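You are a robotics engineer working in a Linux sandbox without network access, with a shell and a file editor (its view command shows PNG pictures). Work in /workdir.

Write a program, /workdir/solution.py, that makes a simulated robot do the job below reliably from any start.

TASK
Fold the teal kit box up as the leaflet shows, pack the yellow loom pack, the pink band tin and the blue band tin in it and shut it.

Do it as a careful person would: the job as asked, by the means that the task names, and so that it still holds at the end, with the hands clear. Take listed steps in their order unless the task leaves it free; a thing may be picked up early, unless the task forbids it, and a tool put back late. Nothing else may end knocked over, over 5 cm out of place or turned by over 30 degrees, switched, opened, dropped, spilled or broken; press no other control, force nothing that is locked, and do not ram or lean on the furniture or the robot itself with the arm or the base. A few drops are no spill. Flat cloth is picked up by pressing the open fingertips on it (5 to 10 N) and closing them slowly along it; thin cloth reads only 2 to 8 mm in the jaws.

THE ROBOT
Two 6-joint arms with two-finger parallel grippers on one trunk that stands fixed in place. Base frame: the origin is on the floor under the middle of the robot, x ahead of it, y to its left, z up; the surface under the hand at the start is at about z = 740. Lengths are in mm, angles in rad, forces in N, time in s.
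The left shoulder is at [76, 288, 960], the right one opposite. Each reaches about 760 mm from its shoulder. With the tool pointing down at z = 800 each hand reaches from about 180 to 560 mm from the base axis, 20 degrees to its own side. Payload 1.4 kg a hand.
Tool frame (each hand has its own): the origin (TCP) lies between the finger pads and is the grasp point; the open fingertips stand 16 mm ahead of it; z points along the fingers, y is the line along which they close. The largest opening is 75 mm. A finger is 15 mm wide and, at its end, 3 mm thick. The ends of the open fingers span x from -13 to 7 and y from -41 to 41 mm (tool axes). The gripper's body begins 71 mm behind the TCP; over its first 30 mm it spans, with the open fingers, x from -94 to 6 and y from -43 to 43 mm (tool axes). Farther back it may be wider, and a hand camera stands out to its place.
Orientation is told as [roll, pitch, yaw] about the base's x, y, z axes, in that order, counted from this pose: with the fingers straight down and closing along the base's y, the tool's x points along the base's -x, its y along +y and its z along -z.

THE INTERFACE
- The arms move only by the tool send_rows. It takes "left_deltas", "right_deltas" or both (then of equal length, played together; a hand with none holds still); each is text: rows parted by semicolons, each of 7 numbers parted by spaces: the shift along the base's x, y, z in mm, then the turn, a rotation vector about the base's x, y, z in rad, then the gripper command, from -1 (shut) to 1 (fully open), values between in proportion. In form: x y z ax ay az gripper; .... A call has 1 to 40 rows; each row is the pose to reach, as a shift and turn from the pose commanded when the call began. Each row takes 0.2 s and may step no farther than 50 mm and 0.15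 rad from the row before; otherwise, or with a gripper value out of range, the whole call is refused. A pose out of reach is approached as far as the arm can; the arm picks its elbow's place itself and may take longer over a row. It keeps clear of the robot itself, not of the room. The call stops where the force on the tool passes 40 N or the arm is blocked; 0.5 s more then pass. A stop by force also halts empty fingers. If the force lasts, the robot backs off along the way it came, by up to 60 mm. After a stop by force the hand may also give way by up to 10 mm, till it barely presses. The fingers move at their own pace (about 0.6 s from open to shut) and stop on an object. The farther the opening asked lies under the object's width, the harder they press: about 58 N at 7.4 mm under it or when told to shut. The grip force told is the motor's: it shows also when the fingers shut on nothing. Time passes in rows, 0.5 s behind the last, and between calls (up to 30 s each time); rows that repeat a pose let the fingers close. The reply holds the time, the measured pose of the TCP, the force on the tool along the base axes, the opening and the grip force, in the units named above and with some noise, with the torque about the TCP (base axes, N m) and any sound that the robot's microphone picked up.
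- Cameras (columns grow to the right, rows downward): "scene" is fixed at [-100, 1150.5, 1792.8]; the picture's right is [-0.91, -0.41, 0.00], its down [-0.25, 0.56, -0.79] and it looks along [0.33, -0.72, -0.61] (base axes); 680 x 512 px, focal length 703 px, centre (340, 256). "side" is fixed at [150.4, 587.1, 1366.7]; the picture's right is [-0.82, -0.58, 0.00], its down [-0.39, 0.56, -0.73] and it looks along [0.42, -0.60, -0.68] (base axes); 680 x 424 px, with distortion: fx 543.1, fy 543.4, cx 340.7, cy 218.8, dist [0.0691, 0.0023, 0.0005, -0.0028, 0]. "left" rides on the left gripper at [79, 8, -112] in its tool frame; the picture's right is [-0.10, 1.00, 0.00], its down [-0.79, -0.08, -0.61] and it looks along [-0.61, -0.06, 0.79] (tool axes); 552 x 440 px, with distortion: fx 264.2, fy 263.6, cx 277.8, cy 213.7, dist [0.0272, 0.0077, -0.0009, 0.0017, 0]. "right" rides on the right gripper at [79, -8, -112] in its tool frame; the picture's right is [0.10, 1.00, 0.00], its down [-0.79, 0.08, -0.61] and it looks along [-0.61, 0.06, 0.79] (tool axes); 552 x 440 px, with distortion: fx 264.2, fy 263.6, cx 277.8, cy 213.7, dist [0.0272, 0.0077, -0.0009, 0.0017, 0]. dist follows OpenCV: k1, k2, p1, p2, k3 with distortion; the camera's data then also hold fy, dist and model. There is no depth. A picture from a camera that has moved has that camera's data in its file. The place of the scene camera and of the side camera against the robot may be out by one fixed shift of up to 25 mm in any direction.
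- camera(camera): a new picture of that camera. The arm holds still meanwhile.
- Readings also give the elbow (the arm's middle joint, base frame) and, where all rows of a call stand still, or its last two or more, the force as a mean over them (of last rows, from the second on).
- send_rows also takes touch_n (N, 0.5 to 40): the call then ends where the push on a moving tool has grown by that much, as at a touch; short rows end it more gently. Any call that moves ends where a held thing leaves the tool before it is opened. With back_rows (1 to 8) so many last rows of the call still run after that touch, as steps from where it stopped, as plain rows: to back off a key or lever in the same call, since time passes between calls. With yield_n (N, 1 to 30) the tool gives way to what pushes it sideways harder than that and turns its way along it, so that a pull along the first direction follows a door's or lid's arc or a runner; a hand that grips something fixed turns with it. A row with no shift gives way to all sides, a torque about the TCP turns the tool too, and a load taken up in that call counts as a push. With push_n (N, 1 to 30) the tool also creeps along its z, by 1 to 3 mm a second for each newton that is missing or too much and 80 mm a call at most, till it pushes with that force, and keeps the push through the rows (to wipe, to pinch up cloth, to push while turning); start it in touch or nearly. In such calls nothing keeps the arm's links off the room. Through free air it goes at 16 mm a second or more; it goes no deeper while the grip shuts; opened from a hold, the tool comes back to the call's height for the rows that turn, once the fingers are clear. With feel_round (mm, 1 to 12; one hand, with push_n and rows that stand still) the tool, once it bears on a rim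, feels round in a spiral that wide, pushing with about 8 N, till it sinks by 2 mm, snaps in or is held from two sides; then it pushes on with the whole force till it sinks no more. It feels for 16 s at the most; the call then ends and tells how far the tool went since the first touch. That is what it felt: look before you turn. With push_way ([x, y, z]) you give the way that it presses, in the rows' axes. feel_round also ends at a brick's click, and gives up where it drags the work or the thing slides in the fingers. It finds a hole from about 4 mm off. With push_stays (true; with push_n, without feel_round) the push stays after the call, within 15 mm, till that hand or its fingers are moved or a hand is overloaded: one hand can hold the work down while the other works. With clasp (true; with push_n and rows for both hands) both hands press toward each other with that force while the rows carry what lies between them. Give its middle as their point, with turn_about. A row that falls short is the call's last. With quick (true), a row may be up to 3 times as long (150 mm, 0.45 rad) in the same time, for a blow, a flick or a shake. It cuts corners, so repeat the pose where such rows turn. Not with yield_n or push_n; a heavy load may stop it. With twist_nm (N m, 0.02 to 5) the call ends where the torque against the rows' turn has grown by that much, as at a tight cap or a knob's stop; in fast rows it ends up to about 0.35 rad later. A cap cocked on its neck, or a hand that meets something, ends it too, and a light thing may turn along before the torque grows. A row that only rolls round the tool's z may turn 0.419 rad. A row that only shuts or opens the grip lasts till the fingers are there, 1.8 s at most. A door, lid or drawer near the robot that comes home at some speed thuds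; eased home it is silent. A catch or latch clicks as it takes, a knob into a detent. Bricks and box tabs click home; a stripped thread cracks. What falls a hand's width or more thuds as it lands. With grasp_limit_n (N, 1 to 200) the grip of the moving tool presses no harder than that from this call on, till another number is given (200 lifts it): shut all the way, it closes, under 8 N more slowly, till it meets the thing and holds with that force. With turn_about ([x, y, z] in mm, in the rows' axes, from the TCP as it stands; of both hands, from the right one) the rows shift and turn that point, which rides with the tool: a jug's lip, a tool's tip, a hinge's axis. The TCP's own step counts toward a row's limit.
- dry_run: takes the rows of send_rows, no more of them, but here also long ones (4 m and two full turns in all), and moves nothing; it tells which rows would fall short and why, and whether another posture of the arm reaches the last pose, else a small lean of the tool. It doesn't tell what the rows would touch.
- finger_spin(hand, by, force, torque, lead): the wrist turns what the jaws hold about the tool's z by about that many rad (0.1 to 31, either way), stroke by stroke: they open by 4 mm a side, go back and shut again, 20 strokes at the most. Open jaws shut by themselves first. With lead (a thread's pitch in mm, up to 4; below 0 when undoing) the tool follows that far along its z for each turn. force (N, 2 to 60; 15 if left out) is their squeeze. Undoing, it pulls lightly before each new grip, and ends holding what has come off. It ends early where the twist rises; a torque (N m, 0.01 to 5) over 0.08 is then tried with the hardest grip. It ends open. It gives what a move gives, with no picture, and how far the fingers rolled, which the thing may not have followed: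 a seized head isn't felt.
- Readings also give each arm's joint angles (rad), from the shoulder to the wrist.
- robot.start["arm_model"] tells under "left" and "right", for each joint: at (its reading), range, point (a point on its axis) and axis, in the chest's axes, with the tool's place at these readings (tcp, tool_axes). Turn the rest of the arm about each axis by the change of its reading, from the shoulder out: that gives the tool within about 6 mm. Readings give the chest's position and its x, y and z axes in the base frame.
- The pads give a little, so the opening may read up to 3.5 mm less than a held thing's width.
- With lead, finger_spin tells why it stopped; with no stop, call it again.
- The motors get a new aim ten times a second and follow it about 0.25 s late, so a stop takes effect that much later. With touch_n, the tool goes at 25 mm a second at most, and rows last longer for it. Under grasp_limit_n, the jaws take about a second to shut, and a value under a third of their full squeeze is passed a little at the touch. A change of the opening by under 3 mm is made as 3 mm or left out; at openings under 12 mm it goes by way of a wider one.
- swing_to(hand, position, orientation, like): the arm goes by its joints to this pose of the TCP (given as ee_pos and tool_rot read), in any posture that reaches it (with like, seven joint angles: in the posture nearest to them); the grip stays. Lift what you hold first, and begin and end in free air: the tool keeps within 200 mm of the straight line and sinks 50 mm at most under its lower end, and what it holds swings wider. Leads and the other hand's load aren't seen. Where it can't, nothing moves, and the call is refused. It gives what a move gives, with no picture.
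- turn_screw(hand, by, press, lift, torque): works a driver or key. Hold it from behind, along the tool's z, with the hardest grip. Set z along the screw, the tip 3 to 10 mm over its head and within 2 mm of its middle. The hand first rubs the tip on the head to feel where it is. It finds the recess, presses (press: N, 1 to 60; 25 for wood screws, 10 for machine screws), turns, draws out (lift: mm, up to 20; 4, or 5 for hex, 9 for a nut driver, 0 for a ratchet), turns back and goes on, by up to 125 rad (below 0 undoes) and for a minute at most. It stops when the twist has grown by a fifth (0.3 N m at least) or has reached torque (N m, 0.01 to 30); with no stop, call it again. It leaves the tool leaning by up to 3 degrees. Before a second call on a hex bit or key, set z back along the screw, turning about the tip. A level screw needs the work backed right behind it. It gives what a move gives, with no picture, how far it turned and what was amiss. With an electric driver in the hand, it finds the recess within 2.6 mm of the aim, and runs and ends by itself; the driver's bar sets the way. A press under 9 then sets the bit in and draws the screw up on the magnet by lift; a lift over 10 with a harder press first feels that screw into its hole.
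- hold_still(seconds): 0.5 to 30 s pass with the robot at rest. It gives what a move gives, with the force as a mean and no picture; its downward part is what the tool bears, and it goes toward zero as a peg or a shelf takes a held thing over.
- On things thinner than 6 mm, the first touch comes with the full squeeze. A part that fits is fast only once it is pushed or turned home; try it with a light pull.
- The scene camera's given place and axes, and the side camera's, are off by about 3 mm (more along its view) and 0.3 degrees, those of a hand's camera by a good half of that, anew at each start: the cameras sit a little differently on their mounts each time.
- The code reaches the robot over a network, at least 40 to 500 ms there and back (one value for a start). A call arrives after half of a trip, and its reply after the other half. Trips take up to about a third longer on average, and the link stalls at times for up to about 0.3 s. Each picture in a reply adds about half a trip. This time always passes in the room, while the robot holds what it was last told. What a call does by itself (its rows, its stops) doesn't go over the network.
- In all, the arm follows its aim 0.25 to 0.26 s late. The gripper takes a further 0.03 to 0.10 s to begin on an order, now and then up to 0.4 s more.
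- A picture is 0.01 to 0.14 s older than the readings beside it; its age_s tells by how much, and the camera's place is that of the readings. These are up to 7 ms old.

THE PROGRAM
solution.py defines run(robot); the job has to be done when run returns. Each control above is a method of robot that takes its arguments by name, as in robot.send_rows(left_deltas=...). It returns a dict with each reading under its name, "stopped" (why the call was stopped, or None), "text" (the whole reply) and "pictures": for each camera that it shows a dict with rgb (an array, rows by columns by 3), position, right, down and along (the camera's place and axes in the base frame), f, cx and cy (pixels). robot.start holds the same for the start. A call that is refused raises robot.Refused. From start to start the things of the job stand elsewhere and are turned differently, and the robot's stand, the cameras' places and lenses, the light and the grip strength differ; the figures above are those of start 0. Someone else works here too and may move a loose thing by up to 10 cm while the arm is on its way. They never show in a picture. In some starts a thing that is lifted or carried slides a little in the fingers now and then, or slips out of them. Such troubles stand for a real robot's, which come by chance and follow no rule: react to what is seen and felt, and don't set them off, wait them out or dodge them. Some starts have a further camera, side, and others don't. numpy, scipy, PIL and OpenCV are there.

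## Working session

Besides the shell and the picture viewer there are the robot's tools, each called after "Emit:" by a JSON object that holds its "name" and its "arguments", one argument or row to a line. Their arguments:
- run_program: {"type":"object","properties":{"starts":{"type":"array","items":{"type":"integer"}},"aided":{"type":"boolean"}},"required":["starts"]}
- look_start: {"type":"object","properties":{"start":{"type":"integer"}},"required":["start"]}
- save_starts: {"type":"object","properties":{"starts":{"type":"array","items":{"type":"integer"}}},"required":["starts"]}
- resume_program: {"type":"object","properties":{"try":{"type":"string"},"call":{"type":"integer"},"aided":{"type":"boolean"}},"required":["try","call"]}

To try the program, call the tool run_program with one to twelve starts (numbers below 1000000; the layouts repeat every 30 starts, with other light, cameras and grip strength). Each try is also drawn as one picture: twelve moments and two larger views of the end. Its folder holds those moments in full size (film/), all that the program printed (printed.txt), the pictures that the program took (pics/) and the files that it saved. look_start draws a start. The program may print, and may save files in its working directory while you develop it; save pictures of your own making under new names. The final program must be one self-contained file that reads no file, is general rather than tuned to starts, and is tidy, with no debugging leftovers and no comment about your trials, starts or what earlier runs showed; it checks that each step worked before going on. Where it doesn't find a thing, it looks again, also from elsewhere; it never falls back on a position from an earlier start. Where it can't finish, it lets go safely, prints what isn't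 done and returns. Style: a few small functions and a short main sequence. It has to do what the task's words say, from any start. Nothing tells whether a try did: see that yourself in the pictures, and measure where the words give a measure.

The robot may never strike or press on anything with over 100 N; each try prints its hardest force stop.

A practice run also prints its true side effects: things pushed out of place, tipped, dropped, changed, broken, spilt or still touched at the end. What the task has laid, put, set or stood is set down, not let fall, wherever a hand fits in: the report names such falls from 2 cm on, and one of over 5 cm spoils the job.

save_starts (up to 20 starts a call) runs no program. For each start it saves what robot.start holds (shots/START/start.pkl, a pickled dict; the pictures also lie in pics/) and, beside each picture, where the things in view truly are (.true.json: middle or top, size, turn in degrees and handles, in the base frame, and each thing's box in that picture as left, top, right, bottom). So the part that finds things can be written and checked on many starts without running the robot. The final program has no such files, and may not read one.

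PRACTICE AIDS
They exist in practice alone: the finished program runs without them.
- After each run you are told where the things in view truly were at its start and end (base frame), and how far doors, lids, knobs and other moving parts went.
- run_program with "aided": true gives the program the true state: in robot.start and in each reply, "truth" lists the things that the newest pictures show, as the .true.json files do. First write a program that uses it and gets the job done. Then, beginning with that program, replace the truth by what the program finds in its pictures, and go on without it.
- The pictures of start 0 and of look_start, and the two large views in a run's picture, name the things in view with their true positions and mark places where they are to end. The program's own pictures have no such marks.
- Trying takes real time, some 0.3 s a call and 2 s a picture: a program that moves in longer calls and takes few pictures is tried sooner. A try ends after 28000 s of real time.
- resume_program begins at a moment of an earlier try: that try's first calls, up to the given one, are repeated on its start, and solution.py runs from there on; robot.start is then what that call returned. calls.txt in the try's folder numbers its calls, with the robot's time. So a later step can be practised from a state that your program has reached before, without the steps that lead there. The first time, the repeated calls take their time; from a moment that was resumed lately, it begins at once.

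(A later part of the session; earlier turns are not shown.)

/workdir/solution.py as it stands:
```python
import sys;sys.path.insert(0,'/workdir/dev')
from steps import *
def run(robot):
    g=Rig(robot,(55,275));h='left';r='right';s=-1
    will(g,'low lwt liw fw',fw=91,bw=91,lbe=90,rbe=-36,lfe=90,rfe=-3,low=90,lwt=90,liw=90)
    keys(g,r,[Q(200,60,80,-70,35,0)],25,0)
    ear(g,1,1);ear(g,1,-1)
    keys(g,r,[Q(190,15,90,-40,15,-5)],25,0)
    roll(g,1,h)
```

```bash
cd /workdir; cat dev/kin.py dev/rig0.py dev/boxm.py dev/body.py dev/fake.py dev/show.py dev/util.py dev/reach.py
```

```text
import numpy as np
from scipy.spatial.transform import Rotation as Rot
R0=np.diag([-1.,1,-1])
JI=[0,1,3,4,5,6]
def mk(R,p):
    T=np.eye(4);T[:3,:3]=R;T[:3,3]=p;return T
def inv(T): return mk(T[:3,:3].T,-T[:3,:3].T@T[:3,3])
def rv(v):
    v=np.asarray(v,float);a=np.linalg.norm(v)
    if a<1e-12: return np.eye(3)
    x,y,z=v/a;K=np.array([[0,-z,y],[z,0,-x],[-y,x,0]]);return np.eye(3)+np.sin(a)*K+(1-np.cos(a))*K@K
def lg(R): return Rot.from_matrix(R).as_rotvec()
def read(r,h): return mk(Rot.from_euler('xyz',r[h+'_tool_rot']).as_matrix()@R0,r[h+'_ee_pos'])
def tool(p,roll=0,pitch=0,yaw=0): return mk(Rot.from_euler('xyz',[roll,pitch,yaw],degrees=True).as_matrix()@R0,p)
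def ftool(p,yaw=0,pitch=0,roll=0): return mk(Rot.from_euler('ZYX',[yaw,pitch,roll],degrees=True).as_matrix()@R0,p)
class Kin:
    def __init__(s,m,chest=(0,0,960)):
        s.at=np.array(m['at'])[JI];s.rng=np.array(m['range'])[JI];s.pt=np.array(m['point'])[JI]+chest
        s.ax=np.array(m['axis'])[JI];s.ax/=np.linalg.norm(s.ax,axis=1)[:,None]
        U,_,V=np.linalg.svd(np.array(m['tool_axes']).T);s.T0=mk(U@V,np.array(m['tcp'])+chest)
    def fk(s,q,full=False):
        T=np.eye(4);A=[];P=[]
        for i in range(6):
            A.append(T[:3,:3]@s.ax[i]);P.append(T[:3,:3]@s.pt[i]+T[:3,3])
            R=rv(s.ax[i]*(q[i]-s.at[i]));T=T@mk(R,s.pt[i]-R@s.pt[i])
        T=T@s.T0
        return (T,np.array(A),np.array(P)) if full else T
    def jac(s,q):
        T,A,P=s.fk(q,True);return T,np.vstack([np.cross(A,T[:3,3]-P).T,A.T])
    def ik(s,G,q=None,clip=False):
        q=np.array(s.at if q is None else q,float)
        for _ in range(60):
            T,J=s.jac(q);e=np.r_[G[:3,3]-T[:3,3],200*lg(G[:3,:3]@T[:3,:3].T)];J[3:]*=200
            if np.linalg.norm(e)<.02: break
            d=np.linalg.solve(J.T@J+25*np.eye(6),J.T@e);q+=d*min(1,.4/np.abs(d).max())
            if clip:q=np.clip(q,*s.rng.T)
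        return q,np.linalg.norm(e)
    def margin(s,q): return np.minimum(q-s.rng[:,0],s.rng[:,1]-q)
import numpy as np,pickle,time
from kin import *
H=('left','right')
def interp(A,B,mm,rad=0.12):
    d=B[:3,3]-A[:3,3];w=lg(B[:3,:3]@A[:3,:3].T);n=int(max(np.linalg.norm(d)/mm,np.linalg.norm(w)/rad))+1
    return [mk(rv(w*k/n)@A[:3,:3],A[:3,3]+d*k/n) for k in range(1,n+1)]
class Rig:
    def __init__(s,robot):
        s.robot=robot;s.r=robot.start;s.cmd={h:read(s.r,h) for h in H};s.g={h:s.r[h+'_grip_width']/37.5-1 for h in H}
        s.g={h:float(np.clip(v,-1,1)) for h,v in s.g.items()}
        s.log=[]
    def q(s,h): return np.array(s.r[h+'_joint angles'])[JI]
    def play(s,paths,**o):
        n=max(len(p) for p in paths.values())
        for i in range(0,n,40):
            kw={}
            for h,p in paths.items():
                p=(p+[p[-1]]*n)[:n][i:i+40];C=s.cmd[h]
                kw[h+'_deltas']=';'.join(' '.join('%.4f'%v for v in[*(T[:3,3]-C[:3,3]),*lg(T[:3,:3]@C[:3,:3].T),s.g[h]]) for T in p)
                s.cmd[h]=p[-1]
            s.r=s.robot.send_rows(**kw,**o)
            odd=[l for l in s.r['text'].split('\n') if not l.startswith(('left_','right_','chest','clock','left joints','right joints'))]
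            if odd: print('   !',odd,s.r['stopped'])
            if s.r['stopped'] or any('out of reach' in l for l in odd):
                for h in paths: s.cmd[h]=read(s.r,h)
                break
        return s.r
    def go(s,h,T,mm=30,hold=2,**o): return s.play({h:interp(s.cmd[h],T,mm)+[T]*hold},**o)
    def snap(s,c):
        r=s.robot.camera(camera=c);s.truth=r.get('truth');return r['pictures'][c]
import numpy as np,cv2
from kin import *
from scipy.spatial import ConvexHull
def mirror(p): return p+[(-x,y) for x,y in p[::-1]]
# name: parent, hinge point, outward way, outline
PAN={'floor':(None,(0,0),(0,1),mirror([(85.7,-51),(85.7,51)])),
 'fw':('floor',(0,-51),(0,-1),mirror([(83.3,-51),(83.3,-101.2),(10.5,-101.2),(7.5,-94),(0.1,-91)])),
 'bw':('floor',(0,51),(0,1),mirror([(83.3,51),(83.3,100),(77.2,101)])),
 'l':('bw',(0,101),(0,1),mirror([(77.2,101),(77.2,200.6)])),
 'tf':('l',(0,200.6),(0,1),mirror([(72,200.6),(72,228),(65.6,241.5),(52,245.8)]))}
for c,s in(('l',-1),('r',1)):
    m=lambda p,t=1:[(s*x,t*y) for x,y in p]
    ear=[(83.3,53),(129.8,57),(129.8,84),(105,98.3),(83.3,99.6)]
    PAN[c+'fe']=('fw',(s*83.3,-75),(s,0),m(ear,-1));PAN[c+'be']=('bw',(s*83.3,75),(s,0),m(ear))
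    PAN[c+'lw']=('l',(s*77.2,150),(s,0),m([(77.2,103.5),(86,106),(96.4,113),(107.5,127),(118.5,146),(118.5,182),(77.2,196.5)]))
    PAN[c+'ow']=('floor',(s*85.7,0),(s,0),m([(85.7,-52.6),(135.7,-52.6),(135.7,52.6),(85.7,52.6)]))
    PAN[c+'wt']=(c+'ow',(s*135.7,0),(s,0),m([(135.7,-48.8),(140.4,-48.6),(140.4,48.6),(135.7,48.8)]))
    PAN[c+'iw']=(c+'wt',(s*140.4,0),(s,0),m([(140.4,-48.6),(189,-45.7),(189,45.7),(140.4,48.6)]))
def frames(A):
    T={}
    for k,(p,h,n,_) in PAN.items():
        if p is None: T[k]=mk(np.eye(3),[0,0,.75]);continue
        R=rv(np.array([n[1],-n[0],0])*np.radians(A.get(k,0)));h=np.array([*h,0]);T[k]=T[p]@mk(R,h-R@h)
    return T
def _pts(o):
    o=np.array(o,float);E=[np.linspace(a,b,int(np.linalg.norm(b-a)/2.5)+2) for a,b in zip(o,np.roll(o,-1,0))]
    G=np.stack(np.meshgrid(*[np.arange(a+1,b,3) for a,b in zip(o.min(0),o.max(0))]),-1).reshape(-1,2)
    G=np.array([g for g in G if cv2.pointPolygonTest(o.astype(np.float32),tuple(g),False)>0]).reshape(-1,2);P=np.vstack(E+[G]);return np.c_[P,np.zeros(len(P)),np.ones(len(P))]
PTS={k:_pts(v[3]) for k,v in PAN.items()}
import body
_H={}
def hulls(w,side):
    k=(round(w),side)
    if k not in _H:
        p=body.hand(max(k[0],0),side);p['wrist']=body.cyl((-44,0,-150),(-44,0,-200),38);_H[k]={n:ConvexHull(v).equations for n,v in p.items()}
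    return _H[k]
def near(T,w,side,A,skip=(),lim=4):
    """T: TCP in the box frame"""
    out={};F=frames(A);Ti=inv(T)
    for k,P in PTS.items():
        if k in skip: continue
        Q=P@(Ti@F[k]).T
        if np.linalg.norm(Q[:,:3]-[0,0,-80],axis=1).min()>170: continue
        for n,E in hulls(w,side).items():
            d=(Q@E.T).max(1).min()-.75
            if d<lim: out[(k,n)]=d
    return out
import numpy as np,cv2
from kin import *
from util import proj,camT
from scipy.spatial import ConvexHull
def boxp(x,y,z): return np.array([[a,b,c] for a in x for b in y for c in z],float)
def cyl(a,b,r,n=10):
    a,b=np.array(a,float),np.array(b,float);d=(b-a)/np.linalg.norm(b-a);u=np.cross(d,[.3,.5,.8]);u/=np.linalg.norm(u);v=np.cross(d,u)
    c=r*(np.cos(t:=np.arange(n)*2*np.pi/n)[:,None]*u+np.sin(t)[:,None]*v);return np.vstack([a+c,b+c])
def hand(w,side):
    out={}
    for s in(1,-1):
        F=np.vstack([boxp((-5,6),(0,3),(16,)),boxp((-45,6),(0,22),(-60,)),boxp((-45,6),(0,22),(-71,))]);F[:,1]=(F[:,1]+w/2)*s;out['f%d'%s]=F
    out['palm']=boxp((-94,6),(-43,43),(-71,-101))
    out['motor']=cyl((-44,0,-100),(-44,0,-150),33)
    out['rod']=cyl((-15,0,-112),(80,8*side,-116),7)
    out['cam']=boxp((68,96),(8*side-12,8*side+12),(-128,-104))
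    return out
def draw(im,p,C,parts,col):
    for V in parts:
        uv=proj(p,C,V).astype(np.float32);cv2.polylines(im,[(cv2.convexHull(uv)*16).astype(np.int32)],True,col,1,cv2.LINE_AA,4)
def tf(T,V): return V@T[:3,:3].T+T[:3,3]
def line(a,b,r,n): return np.c_[np.linspace(a,b,n),np.linspace(*(r if np.ndim(r) else (r,r)),n)]
def spheres(K,q,w,side):
    T,A,P=K.fk(q,True);S=[]
    for s in(1,-1):
        S+=[line((0,s*(w/2+1.5),13),(-5,s*(w/2+10),-62),(4,11),6),line((-8,s*(w/2+3),0),(-38,s*(w/2+10),-62),(5,11),5)]
    S+=[line((x,-30,-86),(x,30,-86),15,4) for x in(-9,-32,-56,-79)]
    S+=[line((-44,0,-115),(-44,0,-175),33,3),line((-10,0,-135),(78,8*side,-125),8,6),[[83,8*side,-122,18]]]
    S=np.vstack(S);S[:,:3]=tf(T,S[:,:3]);c=tf(T,np.array([-44,0,-166.]))
    return np.vstack([S,line(c+A[4]*40,c+A[4]*72,36,2),line(P[3]-A[3]*15,P[3]+A[3]*15,38,2),line(P[3],P[2],33,7),line(P[2],P[1],35,7)])
def gap(a,b): return (np.linalg.norm(a[:,None,:3]-b[None,:,:3],axis=2)-a[:,3:]-b[:,3]).min()
def beam(a,x=150,z0=850,z1=900):
    a=a[:-4];return (np.hypot(np.maximum(a[:,0]-x,0),np.maximum(np.maximum(z0-a[:,2],a[:,2]-z1),0))-a[:,3]).min()
"""python3 dev/fake.py START [run call]: kinematic check of solution.py"""
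import sys,os,pickle,glob;sys.path.insert(0,'/workdir/dev')
from kin import *
import body,util
H=('left','right')
class Fake:
    fake=True
    class Refused(Exception): pass
    def __init__(s,n,st=None):
        S=util.start(n);s.K={h:Kin(S['arm_model'][h]) for h in H};s.T={h:read(S,h) for h in H};s.q={h:s.K[h].at for h in H};s.w={h:75 for h in H};s.n=0;s.t=0
        s.q0={};s.truth=list(util.truth(n).values());s.dq={h:np.zeros(6) for h in H}
        if st:
            s.T=dict(st['cmd']);s.n=st['n'];s.truth=[st['tb']];s.w={h:(st['g'][h]+1)*37.5 for h in H};s.dq=st['dq']
            s.q={h:s.K[h].ik(s.T[h],st.get('qq',s.q)[h])[0] for h in H};s.first=True;s.q0=st['qq']
        s.start={**S,**s.out()}
    def out(s):
        o=dict(stopped=None,text='clock',truth=s.truth,clock=s.t)
        for h in H:
            j=np.zeros(7);j[JI]=s.q[h]
            o.update({h+'_ee_pos':s.T[h][:3,3],h+'_tool_rot':Rot.from_matrix(s.T[h][:3,:3]@R0).as_euler('xyz'),h+'_joint angles':j,h+'_wrist_force':np.zeros(3),h+'_ft_torque':np.zeros(3),h+'_grip_width':s.w[h],h+'_finger_force':0})
        return o
    def send_rows(s,**k):
        R={h:np.array([r.split() for r in k[h+'_deltas'].split(';')],float) for h in H if h+'_deltas' in k};C=dict(s.T);s.n+=1;m=[999,999,999]
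        for i in range(len(next(iter(R.values())))):
            s.t+=.2
            for h in R:
                r=R[h][i];T=mk(rv(r[3:6])@C[h][:3,:3],C[h][:3,3]+r[:3])
                assert np.linalg.norm(T[:3,3]-s.T[h][:3,3])<50 and np.linalg.norm(lg(T[:3,:3]@s.T[h][:3,:3].T))<.15,('step',s.n,i)
                s.T[h]=T;s.q0.pop(h,0);s.q[h]=s.K[h].ik(T,s.q[h])[0];s.w[h]=(r[6]+1)*37.5
            S=[body.spheres(s.K[h],s.q0.get(h,s.q[h])+s.dq[h],s.w[h],d) for h,d in zip(H,(1,-1))]
            m=np.minimum(m,[body.gap(*S),min(map(body.beam,S)),min((a[22:,2]-a[22:,3]).min() for a in S)-740])
        s.t+=.7
        if (m<[25,18,8]).any(): print(f'   #{s.n} arms {m[0]:.0f} beam {m[1]:.0f} table {m[2]:.0f}')
        return s.out()
    def camera(s,camera): s.n+=1;return dict(truth=s.truth,pictures={camera:None})
    def hold_still(s,seconds): s.n+=1;return s.out()
if __name__=='__main__':
    import runpy
    st=pickle.load(open(glob.glob(f'/workdir/runs/{int(sys.argv[2]):03d}*')[0]+f'/st{sys.argv[3]}.pkl','rb')) if len(sys.argv)>2 else None
    os.makedirs('/tmp/fk',exist_ok=True);os.chdir('/tmp/fk');r=Fake(int(sys.argv[1]),st)
    runpy.run_path('/workdir/solution.py')['run'](r);print('ok',r.n,'calls',round(r.t),'s')
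import sys;sys.path.insert(0,'/workdir/dev')
from util import *
import os
run=sorted(glob.glob('/workdir/runs/*'))[-1] if len(sys.argv)<2 or sys.argv[1]=='-' else glob.glob(f'/workdir/runs/{sys.argv[1]}*')[0]
pat=sys.argv[2] if len(sys.argv)>2 else ''
sl=sys.argv[3] if len(sys.argv)>3 else ':'
fs=[f for f in sorted(glob.glob(run+'/pics/*.png')) if any(p in os.path.basename(f) for p in pat.split(',')) and not os.path.basename(f).startswith('000')]
fs=eval(f'fs[{sl}]');fs=fs if isinstance(fs,list) else [fs]
ims=[]
for f in fs:
    p=loadpic(f);im=p['rgb']
    if p['f']<300: im=im[::-1,::-1][100:].copy()
    else:
        c=proj(p,camT(p),np.array(eval(os.environ.get('C','[345,20,770]')),float));d=np.linalg.norm(p['position']-[345,20,770]);r=int(p['f']/d*float(os.environ.get('R',210)))
        im=cv2.resize(cv2.getRectSubPix(im,(2*r,int(2*r*340/552)),tuple(map(float,c))),(552,340),interpolation=cv2.INTER_CUBIC)
    cv2.putText(im,os.path.basename(f)[:-4],(3,14),0,.5,(255,255,0),1);ims.append(im)
n=int(sys.argv[4]) if len(sys.argv)>4 else 3
montage(ims,n,'/workdir/pics/a.png',float(sys.argv[5]) if len(sys.argv)>5 else .85);print(run,len(fs))
import json,glob,pickle,numpy as np,cv2
from scipy.spatial.transform import Rotation as Rot
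def loadpic(path):
    p=json.load(open(path[:-4]+'.json')); p={k:(np.array(v) if isinstance(v,list) else v) for k,v in p.items()}
    p['rgb']=cv2.imread(path)[:,:,::-1].copy(); return p
def truth(s):
    T={}
    for f in sorted(glob.glob(f'/workdir/shots/{s}/pics/*.true.json')):
        for t in json.load(open(f))['things']: T[t['name']]=t
    return T
def start(s): return pickle.load(open(f'/workdir/shots/{s}/start.pkl','rb'))
def Kd(p): return np.array([[p['f'],0,p['cx']],[0,p.get('fy',p['f']),p['cy']],[0,0,1.]]),np.array(p.get('dist',[0,0,0,0,0]),float)
def camT(p):
    T=np.eye(4);M=np.array([p['right'],p['down'],p['along']]).T
    U,_,V=np.linalg.svd(M);T[:3,:3]=U@V;T[:3,3]=p['position'];return T
def proj(p,Tcam,P):
    q=(np.asarray(P,float)-Tcam[:3,3])@Tcam[:3,:3]
    x=q[...,0]/q[...,2];y=q[...,1]/q[...,2];K,d=Kd(p);r=x*x+y*y;k=1+d[0]*r+d[1]*r*r+d[4]*r**3
    return np.stack([K[0,0]*(x*k+2*d[2]*x*y+d[3]*(r+2*x*x))+K[0,2],K[1,1]*(y*k+d[2]*(r+2*y*y)+2*d[3]*x*y)+K[1,2]],-1)
def boxT(t):
    T=np.eye(4);T[:3,:3]=Rot.from_euler('z',t['yaw'],degrees=True).as_matrix();T[:3,3]=t['centre'];return T
def rect(p,Tcam,x0,x1,y0,y1,s,z=0.75):
    X,Y=np.meshgrid(np.arange(x0,x1,1/s),np.arange(y1,y0,-1/s))
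    uv=proj(p,Tcam,np.stack([X,Y,X*0+z],-1)).astype(np.float32)
    return cv2.remap(p['rgb'],uv[...,0],uv[...,1],cv2.INTER_CUBIC)
def montage(ims,n,path,f=1):
    h=max(i.shape[0] for i in ims);w=max(i.shape[1] for i in ims)
    ims=[np.pad(i,((0,h-i.shape[0]),(0,w-i.shape[1]),(0,0))) for i in ims]
    while len(ims)%n: ims.append(ims[0]*0)
    M=np.vstack([np.hstack(ims[i:i+n]) for i in range(0,len(ims),n)])
    if f!=1: M=cv2.resize(M,None,fx=f,fy=f,interpolation=cv2.INTER_AREA if f<1 else cv2.INTER_CUBIC)
    cv2.imwrite(path,M[:,:,::-1])
import sys;sys.path.insert(0,'/workdir/dev')
from steps import *
import util,body
S=util.start(19);K={h:Kin(S['arm_model'][h]) for h in H}
def margin(h,B,Ts,v=False):
    k=K[h];q=k.at.copy();m=99;why='';A=k.fk(q);bm=999
    for T in Ts:
        G=B@T@inv(TIP)
        for X in interp(A,G,200,.6): q,e=k.ik(X,q)
        A=G;g=np.degrees(k.margin(q))
        if e>1: return -99,'x',0
        bm=min(bm,body.beam(body.spheres(k,q,40,1 if h=='left' else -1)))
        if g.min()<m: m=g.min();why='123456'[g.argmin()]
    return m,why,bm
def table(name,h,Ts,xs=(330,375),ys=(-60,0,80,160,220),yaws=(0,15,30,45)):
    print(name,h)
    for x in xs:
        for y in ys: print(f'  {x} {y:4d}',*[ '%4.0f(%s)%s'%((r:=margin(h,mk(rv([0,0,np.radians(a-90)]),[x,y,740]),Ts))[0],r[1],'b' if r[2]<18 else ' ') for a in yaws])
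if __name__=='__main__':
  for s in(-1,1):
    h=HN[s];I=lambda x,z,r,w=0:sh(s*x,0,z)@ry(s*r)@P(0,0,0,0,35,0)@sh(0,-s*w/2)
    table('ear',h,[Q(s*x,t*y,22,-s*90,s*45,0) for t in(1,-1) for x,y in((116,95),(61,48),(116,26))])
    table('roll',h,[I(205,8,45),I(95,82,35),I(53,50,30,42),I(83,22,-15)])
```

```bash
cd /workdir; ls runs | tail -20; cat runs/056_start19/printed.txt | tail -40; ls runs/056_start19; cat runs/055_start19/solution.py
```

```text
037_start19
038_start19
039_start19
040_start19
041_start19
042_start19
043_start19
044_start19
045_start19
046_start19
047_start19
048_start19
049_start19
050_start19
051_start19
052_start19
053_start19
054_start19
055_start19
056_start19
[279] box [  0.5 -23.5   2. ] [0. 0. 0.] tilt 1 bw=91.5 fw=89.0 lfe=89.8 low=90.4 lwt=91.0 l=-2.2 rbe=15.5
[280] ear right aim [61.  48.5 22. ] at [66.8 45.6 13.7] F [ 1.  -3.4 -0.3] w 6.6
[281] box [  0.5 -23.5   2. ] [0. 0. 0.] tilt 1 bw=91.4 fw=89.0 lfe=89.8 low=90.4 lwt=91.2 l=-2.3 rbe=4.8
[283] box [  0.1 -25.5   1. ] [ 0.  0. -1.] tilt 0 bw=91.5 fw=89.0 lfe=89.5 low=90.0 lwt=91.3 l=-2.4 rbe=4.8 rlw=7.5
[286] box [  0.1 -25.5   1. ] [ 0.  0. -1.] tilt 0 fw=88.6 lbe=89.6 lfe=89.6 liw=89.3 low=90.1 lwt=91.3 rbe=4.8 rfe=-13.8
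[287] ear right aim [ 61.  -48.5  22. ] at [ 62.2 -52.1  16.1] F [ 3.7 -4.   0.1] w 5.7
[288] box [  0.1 -25.5   1. ] [ 0.  0. -1.] tilt 0 fw=88.6 lbe=89.6 lfe=89.6 liw=89.3 low=90.1 lwt=91.3 rbe=4.8
[290] box [  0.1 -25.5   1. ] [ 0.  0. -1.] tilt 0 fw=87.4 lfe=89.6 low=90.2 lwt=91.3 rbe=4.8 rlw=7.5
[294] box [  0.1 -25.5  13. ] [ 0.  0. -1.] tilt 4 fw=87.5 lbe=89.5 lfe=89.4 liw=89.3 low=89.5 lwt=91.3 rbe=4.8
[297] box [  0.3 -24.5   1. ] [ 0.  0. -1.] tilt 0 bw=91.5 fw=87.6 lfe=89.8 liw=89.0 low=90.4 lwt=91.6 rbe=4.7 riw=10.6 rwt=11.4
[298]  right aim [95.2  0.  81.4] at [89.4 -7.5 79.1] F [ 0.2  0.6 -1.1]
[299] box [  0.3 -24.5   1. ] [ 0.  0. -1.] tilt 0 fw=87.7 lbe=89.8 lfe=89.8 liw=89.0 low=90.4 lwt=91.6 rbe=4.7 rlw=7.5
[300]  right aim [75.9 -0.  22.3] at [ 88.6 -14.8   8.1] F [ 0.6 -0.7  1.3] w 24.0
[301] box [ -0.7 -24.3   1. ] [ 0.  0. -1.] tilt 0 fw=87.7 lbe=89.8 lfe=89.8 liw=89.0 low=90.4 lwt=91.6 rbe=4.7 rlw=3.6 rwt=35.8
[302]  right aim [86.5  0.  22. ] at [85.5 -3.8 18.4] F [ 2.1 -1.4  2.1]
[303] box [ -2. -21.   1.] [0. 0. 2.] tilt 0 fw=87.7 lbe=89.8 lfe=89.8 liw=89.0 low=90.4 lwt=91.6 rbe=4.7 rwt=35.6
[304]  right aim [84.  0. 22.] at [ 90.2 -13.3   9.2] F [ 1.2 -0.8  1.7]
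[305] box [ -2. -21.   1.] [0. 0. 2.] tilt 0 fw=87.7 lbe=89.8 lfe=89.8 liw=89.0 low=90.4 lwt=91.6 rbe=4.7 rlw=4.1 rwt=35.6
   ! 306 ['the right forearm leant on something, up to 9 N']
[306]  right aim [84.  0. 22.] at [101.6 -18.6   4.1] F [ 0.8 -1.7  3.4]
[307] box [ -1.9 -20.    1. ] [0. 0. 2.] tilt 0 fw=87.7 lbe=89.5 lfe=89.5 liw=88.7 low=89.7 lwt=91.9 rbe=4.7 rwt=35.6
   ! 308 ['right hand out of reach, approached as far as the arm can: row 1 (row 1: the arm would meet the other arm; short by 10.0 mm and 0.035 rad)', 'the right forearm leant on something, up to 6 N']
[308]  right aim [82.  0. 22.] at [101.4 -18.5   4.2] F [-9.   7.3 -8.4] w 12.0
[309] box [ -1.9 -20.    1. ] [0. 0. 2.] tilt 0 fw=87.7 lbe=89.5 lfe=89.5 liw=88.7 low=89.7 lwt=91.9 rbe=4.7 rwt=35.6
calls.txt
film
film.png
pics
printed.txt
solution.py
st276.pkl
st277.pkl
st278.pkl
st279.pkl
st280.pkl
st281.pkl
st282.pkl
st283.pkl
st284.pkl
st285.pkl
st286.pkl
st287.pkl
st288.pkl
st289.pkl
st290.pkl
st291.pkl
st292.pkl
st293.pkl
st294.pkl
st295.pkl
st296.pkl
st297.pkl
st298.pkl
st299.pkl
st300.pkl
st301.pkl
st302.pkl
st303.pkl
st304.pkl
st305.pkl
st306.pkl
st307.pkl
st308.pkl
st309.pkl
import sys;sys.path.insert(0,'/workdir/dev')
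from steps import *
def run(robot):
    g=Rig(robot,(53,271));h='left';r='right';s=-1
    will(g,'low lwt liw fw',fw=91,bw=91,lbe=90,rbe=-36,lfe=90,rfe=-3,low=90,lwt=90,liw=90)
    g.rebase()
    keys(g,h,[(g.aim[h],None,O),(g.aim[h],24),g.aim[h]]);T=sh(-83.4,0,22)@P(0,0,0,0,24,0);keys(g,h,[T,(T,0),T,T]);slide(g,-1,sh(0,-30)@rz(-1))
    keys(g,r,[Q(200,60,80,-70,35,0)],25,0)
    ear(g,1,1);ear(g,1,-1)
    keys(g,r,[Q(190,15,90,-40,15,-5)],25,0)
    roll(g,1,h)
```

View /workdir/start0/pics/000_scene.png

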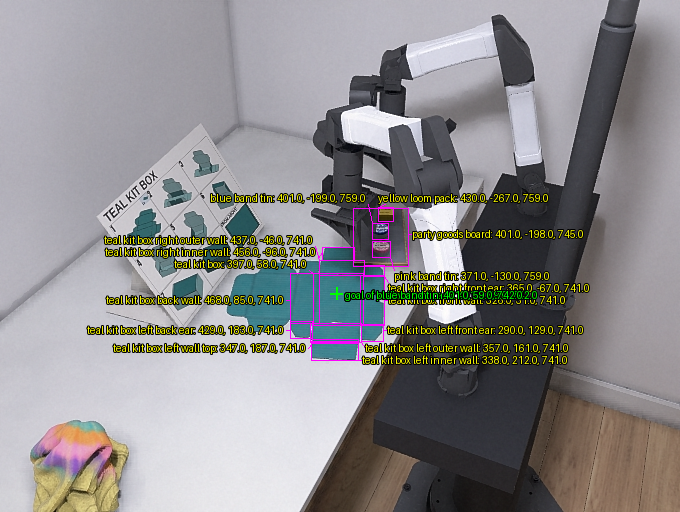

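View /workdir/runs/056_start19/film.png

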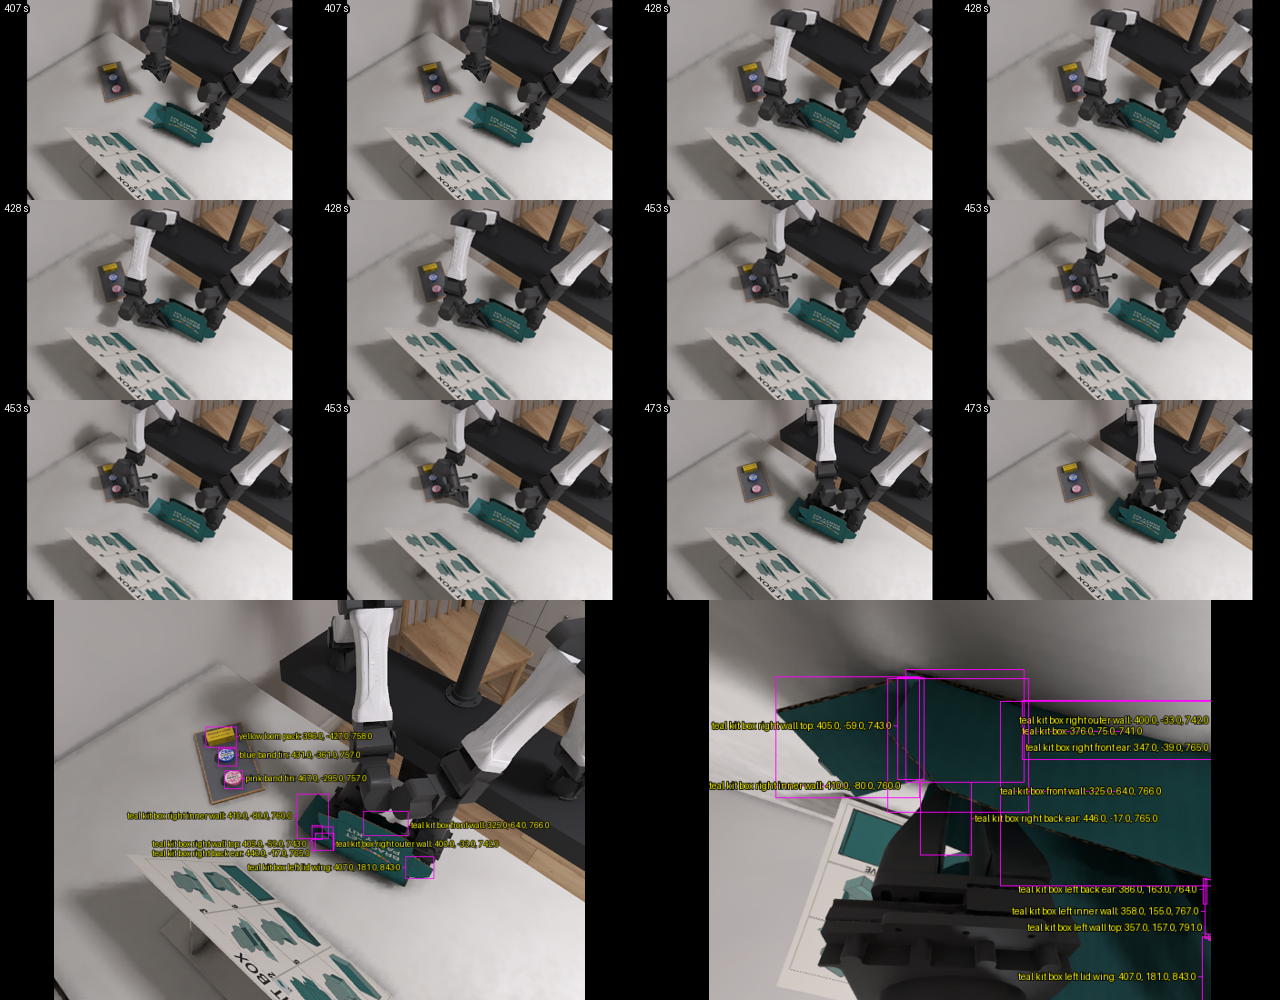

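```bash
cd /workdir; ls pics; cat shots/19/pics/000_scene.true.json | head -c 3500
```

```text
a.png
b.png
m.png
{"time_s": 0.0, "things": [{"name": "teal kit box", "centre": [334.0, 22.0, 741.0], "size": [171.0, 102.0, 2.0], "yaw": -115.0, "tilt": 0, "foot_top_z": [740.0, 742.0], "box": [359, 241, 453, 337]}, {"name": "yellow loom pack", "centre": [396.0, -427.0, 758.0], "size": [70.0, 34.0, 20.0], "yaw": 152.0, "tilt": 0, "foot_top_z": [748.0, 768.0], "box": [194, 162, 233, 188]}, {"name": "teal kit box inside", "top": [338.0, 20.0, 742.0], "size": [132.0, 76.0], "yaw": -115.0}, {"name": "pink band tin", "centre": [467.0, -295.0, 757.0], "size": [42.0, 42.0, 19.0], "yaw": 152.0, "tilt": 0, "foot_top_z": [748.0, 767.0], "box": [218, 218, 241, 241]}, {"name": "blue band tin", "centre": [431.0, -361.0, 757.0], "size": [42.0, 42.0, 19.0], "yaw": 152.0, "tilt": 0, "foot_top_z": [748.0, 767.0], "box": [210, 190, 233, 212]}, {"name": "teal kit box front wall", "centre": [266.0, 53.0, 741.0], "moves": "turns", "axis": [0.42, 0.91, 0.0], "pivot": [288.0, 43.0, 741.0], "now": 0.0, "shut_open": [90.0, 0.0], "box": [408, 234, 478, 315]}, {"name": "teal kit box right front ear", "centre": [223.0, -43.0, 741.0], "handles": [[219.0, -60.0, 741.0]], "moves": "turns", "axis": [-0.91, 0.42, 0.0], "pivot": [230.0, -22.0, 741.0], "now": -0.0, "shut_open": [90.0, 0.0], "box": [399, 219, 430, 242]}, {"name": "teal kit box right outer wall", "centre": [288.0, -79.0, 741.0], "moves": "turns", "axis": [-0.91, 0.42, 0.0], "pivot": [298.0, -56.0, 741.0], "now": -0.0, "shut_open": [90.0, 0.0], "box": [347, 222, 408, 259]}, {"name": "teal kit box right wall top", "centre": [277.0, -104.0, 741.0], "moves": "turns", "axis": [-0.91, 0.42, 0.0], "pivot": [278.0, -102.0, 741.0], "now": -0.0, "shut_open":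 [90.0, 0.0], "box": [348, 221, 395, 238]}, {"name": "teal kit box right inner wall", "centre": [265.0, -128.0, 741.0], "handles": [[258.0, -143.0, 741.0]], "moves": "turns", "axis": [-0.91, 0.42, 0.0], "pivot": [276.0, -106.0, 741.0], "now": -0.0, "shut_open": [90.0, 0.0], "box": [340, 204, 394, 236]}, {"name": "teal kit box right back ear", "centre": [358.0, -105.0, 741.0], "handles": [[347.0, -119.0, 741.0]], "moves": "turns", "axis": [-0.91, 0.42, 0.0], "pivot": [369.0, -86.0, 741.0], "now": 0.0, "shut_open": [90.0, 0.0], "box": [331, 242, 358, 268]}, {"name": "teal kit box back wall", "centre": [403.0, -10.0, 741.0], "moves": "turns", "axis": [-0.42, -0.91, 0.0], "pivot": [381.0, 1.0, 741.0], "now": -0.0, "shut_open": [90.0, 0.0], "box": [334, 260, 400, 347]}, {"name": "teal kit box left front ear", "centre": [311.0, 149.0, 741.0], "handles": [[321.0, 163.0, 741.0]], "moves": "turns", "axis": [0.91, -0.42, 0.0], "pivot": [300.0, 130.0, 741.0], "now": -0.0, "shut_open": [90.0, 0.0], "box": [454, 305, 484, 336]}, {"name": "teal kit box left outer wall", "centre": [381.0, 123.0, 741.0], "moves": "turns", "axis": [0.91, -0.42, 0.0], "pivot": [370.0, 100.0, 741.0], "now": -0.0, "shut_open": [90.0, 0.0], "box": [401, 315, 469, 363]}, {"name": "party goods board", "centre": [431.0, -361.0, 744.0], "size": [130.0, 240.0, 8.0], "yaw": 152.0, "tilt": 0, "foot_top_z": [740.0, 748.0], "box": [179, 156, 270, 263]}, {"name": "teal kit box left wall top", "centre": [392.0, 148.0, 741.0], "moves": "turns", "axis": [0.91, -0.42, 0.0], "pivot": [391.0, 145.0, 741.0], "now": -0.0, "shut_open": [90.0, 0.0], "box": [416, 340, 469, 364]}]}
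```

```bash
cd /workdir; for r in 049 051 052 053; do echo == $r; cat runs/${r}_start19/solution.py | tail -n +4; tail -22 runs/${r}_start19/printed.txt | cut -c1-220; done
```

```text
== 049
    g=Rig(robot,(46,212));h='left';r='right';fake=getattr(type(robot),'fake',0)
    will(g,'',fw=91,bw=87,lbe=67,rbe=-36,lfe=77,rfe=-3)
    ear(g,-1,1,False);ear(g,-1,-1,False)
    keys(g,h,[Q(-190,15,90,40,-15,-5)],25,0)
    roll(g,-1,r)
[222] box [0. 0. 1.] [0. 0. 0.] tilt 0 bw=92 fw=91 lbe=107 lfe=136 rfe=-3
[223] ear left aim [-61.  -48.5  22. ] at [-60.4 -45.8  23.7] F [-0.8 -1.   0.3] w 6.6
[224] box [0. 0. 1.] [0. 0. 0.] tilt 0 bw=92 fw=91 lbe=103 lfe=170 rfe=-3
[226] box [-0.1  1.   1. ] [0. 0. 0.] tilt 0 bw=92 fw=91 lfe=90 rbe=-36 rfe=-3
[230] box [0.9 1.1 9. ] [0. 0. 0.] tilt 5 bw=92 fw=90 rbe=-36 rfe=-3 row=4
[232] box [0.9 1.1 9. ] [0. 0. 0.] tilt 5 bw=92 fw=90 lfe=90 rbe=-36 rfe=-3 row=4
[234] box [3.8 3.2 1. ] [ 0.  0. -1.] tilt 0 bw=92 fw=91 lfe=90 low=4 rbe=-36 rfe=-3
[235]  left aim [-95.2   0.   81.4] at [-92.   -2.5  81. ] F [ 0.2 -0.   0.6]
[236] box [3.8 4.2 1. ] [ 0.  0. -1.] tilt 0 fw=91 lbe=100 lfe=90 liw=6 low=76 lwt=12 rfe=-3
[237]  left aim [-71.9   0.   53.8] at [-68.   -0.6  55.8] F [ 0.  -0.3 -1.3] w 42.3
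[238] box [3.8 4.2 1. ] [ 0.  0. -1.] tilt 0 fw=91 lbe=100 lfe=90 liw=14 low=90 lwt=55 l=-2 rfe=-3
[239]  left aim [-71.2   0.   39.5] at [-69.2  -3.1  38.6] F [-0.3 -0.3 -1.2] w 42.3
[240] box [3.8 4.2 1. ] [ 0.  0. -1.] tilt 0 bw=92 fw=91 lbe=100 lfe=90 liw=11 low=86 lwt=92 rfe=-3
[241]  left aim [-71.9   0.   28.8] at [-71.5  -2.4  27.8] F [ 0.1  0.4 -2.5] w 35.7
[242] box [3.8 4.2 1. ] [ 0.  0. -1.] tilt 0 bw=92 fw=91 lbe=97 lfe=90 liw=37 low=88 lwt=94 rfe=-3
[243]  left aim [-76.8   0.   22.1] at [-74.3  -0.6  22.9] F [-0.3  0.6 -2.8] w 21.9
[244] box [3.8 4.2 1. ] [ 0.  0. -1.] tilt 0 bw=92 fw=91 lbe=91 lfe=90 liw=52 low=89 lwt=100 rfe=-3
[245]  left aim [-82.5   0.   18. ] at [-76.1  -0.1  21.9] F [-1.   2.1 -5.3] w 15.0
[246] box [3.8 4.2 1. ] [ 0.  0. -1.] tilt 0 bw=91 fw=91 lbe=90 lfe=90 liw=64 low=90 lwt=99 rfe=-3
[247]  left aim [-83.5   0.   18. ] at [-77.1   0.1  21.6] F [-1.   2.1 -4.9] w 13.8
[249] box [3.8 4.2 1. ] [ 0.  0. -1.] tilt 0 bw=91 fw=91 lbe=90 lfe=90 liw=72 low=90 lwt=92 rfe=-3
[252] box [3.8 4.2 1. ] [ 0.  0. -1.] tilt 0 fw=91 lbe=89 lfe=89 liw=37 low=50 lwt=55 l=-2 rfe=-3
== 051
    g=Rig(robot,(49,246));h='left';r='right';s=-1
    J=lambda x,z,r,w=0,f=0,fz=0,y=0:(sh(s*x,y,z)@ry(s*r)@P(0,0,0,0,35,0)@sh(0,s*w/2),w,[-s*f,0,fz])
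    for k in [J(84,22,0,13,0,1),J(84,22,8,13,0,1),J(84,22,8,8,0,1),J(84,22,16,8,0,1),J(84,22,16,0,0,1),J(84,22,0,0,0,-2)]:
        keys(g,h,[k],6,3);g.say(h,g.r[h+'_finger_force']);g.see(h)
    keys(g,h,[(g.aim[h],g.r[h+'_grip_width']+18,O),g.aim[h],g.shifted(h,[0,0,80])],15);g.see(h,'scene')
[247] 12.4 left aim [-77.5  -0.   22. ] at [-75.2  -0.7  22.5] F [-0.8  0.6  0.3] w 14.1
[248] box [3.8 3.2 1. ] [ 0.  0. -1.] tilt 0 bw=91 fw=91 lfe=90 liw=76 low=90 lwt=89 rfe=-3
   ! 249 ['stopped in row 3 (left hand): the held thing left the tool; the commanded pose is now the measured one']
[249] 1.8 left aim [-77.6  -0.   22.9] at [-77.9  -0.6  22.7] F [-0.2  0.2 -1. ] w 12.3
[250] box [3.8 4.2 1. ] [ 0.  0. -1.] tilt 0 bw=91 fw=91 lfe=89 liw=84 low=89 lwt=85 rfe=-3
[251] 22.6 left aim [-80.   -0.   22.6] at [-78.4  -0.3  22.9] F [-0.5  0.1  0.8] w 10.2
[252] box [3.8 4.2 1. ] [ 0.  0. -1.] tilt 0 bw=91 fw=91 lfe=89 liw=90 low=89 lwt=81 rfe=-3
[253] 34.0 left aim [-80.2  -0.   23.1] at [-77.1  -1.   23.9] F [0.6 0.6 1.2] w 12.3
[254] box [3.8 4.2 1. ] [0. 0. 0.] tilt 1 bw=92 fw=91 lfe=89 liw=103 low=89 lwt=68 rfe=-3
[255] 57.8 left aim [-84.   0.  22.] at [-77.9  -0.9  24.1] F [0.4 0.3 1.9] w 11.7
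[256] box [2.8 4.2 2. ] [0. 0. 0.] tilt 1 bw=92 fw=92 lfe=89 liw=103 low=89 lwt=69 rfe=-3
[257] 36.2 left aim [-84.   0.  22.] at [-81.7  -0.   23.5] F [-0.6  0.8 -3.9] w 5.7
[258] box [2.8 4.2 1. ] [ 0.  0. -1.] tilt 0 bw=92 fw=91 lfe=90 liw=107 low=90 lwt=73 rfe=-3
[261] box [2.8 4.2 1. ] [ 0.  0. -1.] tilt 0 fw=91 lbe=89 lfe=89 liw=60 low=51 lwt=55 l=-2 rfe=-3
== 052
    g=Rig(robot,(51,258));h='left';r='right';s=-1
    J=lambda x,z,r,w=0,f=0,fz=0,y=0:(sh(s*x,y,z)@ry(s*r)@P(0,0,0,0,35,0)@sh(0,s*w/2),w,[-s*f,0,fz])
    for k in [J(84,22,0,0,0,-8),J(84,22,-8,0,0,-4),J(84,22,-15,0,0,-4),J(84,22,-3,0,0,-4),J(86.5,22,0,9,0,-1),J(87,22,0,13,0,-1),J(89,22,0,18,0,-1)]:
        keys(g,h,[k],6,3);g.say(h,g.r[h+'_finger_force']);g.see(h)
[259] 35.9 left aim [-84.   0.  22.] at [-82.9  -0.9  22.8] F [ 0.1  0.3 -9.8] w 5.7
[260] box [2.8 4.2 1. ] [ 0.  0. -1.] tilt 0 bw=91.5 fw=90.8 lfe=89.5 liw=106.9 low=90.0 lwt=73.4 rfe=-3.3
[261] 44.1 left aim [-84.   0.  22.] at [-81.4   0.1  23.6] F [-1.7 -0.1 -3.6] w 7.2
[262] box [3.8 4.2 1. ] [ 0.  0. -1.] tilt 0 bw=91.5 fw=90.9 lfe=89.9 liw=100.6 low=90.5 lwt=79.8 rfe=-3.3
   ! 263 ['heard: click']
[263] 58.4 left aim [-84.   0.  22.] at [-82.3  -0.1  23.8] F [-1.8 -0.2 -2.4] w 10.5
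[264] box [4.8 4.3 1. ] [0. 0. 0.] tilt 0 bw=91.5 fw=91.0 lfe=89.9 liw=88.0 low=90.5 lwt=92.6 rfe=-3.3
[265] 37.0 left aim [-84.   0.  22.] at [-80.5   0.1  23.4] F [-0.8  0.4 -5. ] w 6.0
[266] box [4.8 4.3 1. ] [ 0.  0. -1.] tilt 0 bw=91.5 fw=91.1 lfe=89.9 liw=105.1 low=90.5 lwt=75.3 rfe=-3.3
[267] 0.8 left aim [-82.  -0.  22.] at [-80.6  -3.7  20. ] F [-0.5  0.2 -0.5] w 8.4
[268] box [4.7 5.3 1. ] [ 0.  0. -1.] tilt 0 bw=91.4 fw=91.1 lfe=89.5 liw=104.3 low=89.6 lwt=74.3 rfe=-3.3
[269] 0.2 left aim [-80.5  -0.   22. ] at [-80.1  -5.4  19.6] F [-0.5  0.6 -1.2] w 13.5
[270] box [4.7 5.3 1. ] [ 0.  0. -1.] tilt 0 bw=91.4 fw=91.0 lfe=89.5 liw=104.9 low=89.6 lwt=73.6 rfe=-3.3
[271] 0.1 left aim [-80.  -0.  22.] at [-79.7  -5.4  20.2] F [-0.1  1.  -2.2] w 18.3
[272] box [4.7 5.3 1. ] [ 0.  0. -1.] tilt 0 bw=91.4 fw=91.0 lfe=89.5 liw=104.8 low=89.6 lwt=73.6 rfe=-3.3
== 053
    g=Rig(robot,(52,264));h='left';r='right';s=-1
    will(g,'low lwt liw fw',fw=91,bw=91,lbe=90,rbe=-36,lfe=90,rfe=-3,low=90,lwt=90,liw=90)
    J=lambda x,z,r,w=0,f=0,fz=0,y=0:(sh(s*x,y,z)@ry(s*r)@P(0,0,0,0,35,0)@sh(0,s*w/2),w,[-s*f,0,fz])
    keys(g,h,[J(92,22,-15,24,0,0),J(94,22,0,24)],6,2);g.say(h);g.see(h);g.rebase()
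    keys(g,r,[(g.aim[r],None,O),(g.aim[r],20),g.aim[r]@sh(0,0,-70),Q(220,-40,110,0,20,-10)],20)
    keys(g,h,[J(83.4,22,0,0),J(83.4,22,0,0),J(83.4,22,0,0)],6,2);g.see(h)
    slide(g,-1,rz(15))
    keys(g,r,[Q(200,60,80,-70,35,0)],25,0)
    ear(g,1,1);ear(g,1,-1)
    keys(g,r,[Q(190,15,90,-40,15,-5)],25,0)
    roll(g,1,h)
[265]  left aim [-82.  -0.  22.] at [-80.3  -0.5  20.2] F [-0.5 -1.   2.3] w 23.4
[266] box [4.7 5.3 1. ] [ 0.  0. -1.] tilt 0 bw=91.5 fw=91.1 lbe=89.9 lfe=89.5 liw=87.6 low=89.5 lwt=91.5 rfe=-3.3
[269] box [-0.1 16.   1. ] [0. 0. 0.] tilt 0 bw=91.0 fw=88.9 lbe=89.5 lfe=89.5 liw=89.0 low=90.0 lwt=91.6 rfe=-3.1
[270] slide left aim [-80.6 -21.6  22. ] at [-83.5 -25.   20.2] F [  0.4  -1.5 -14.3] w 5.7
[271] box [-4.  14.8  1. ] [ 0.  0. 15.] tilt 0 bw=91.0 fw=88.9 lbe=89.6 lfe=89.6 liw=89.1 low=90.2 lwt=91.5 rfe=-3.1
   ! 273 ['right hand out of reach, approached as far as the arm can: row 2 (row 2: joint 4 at its end (1 is at the shoulder); short by 10.0 mm and 0.07 rad)']
```

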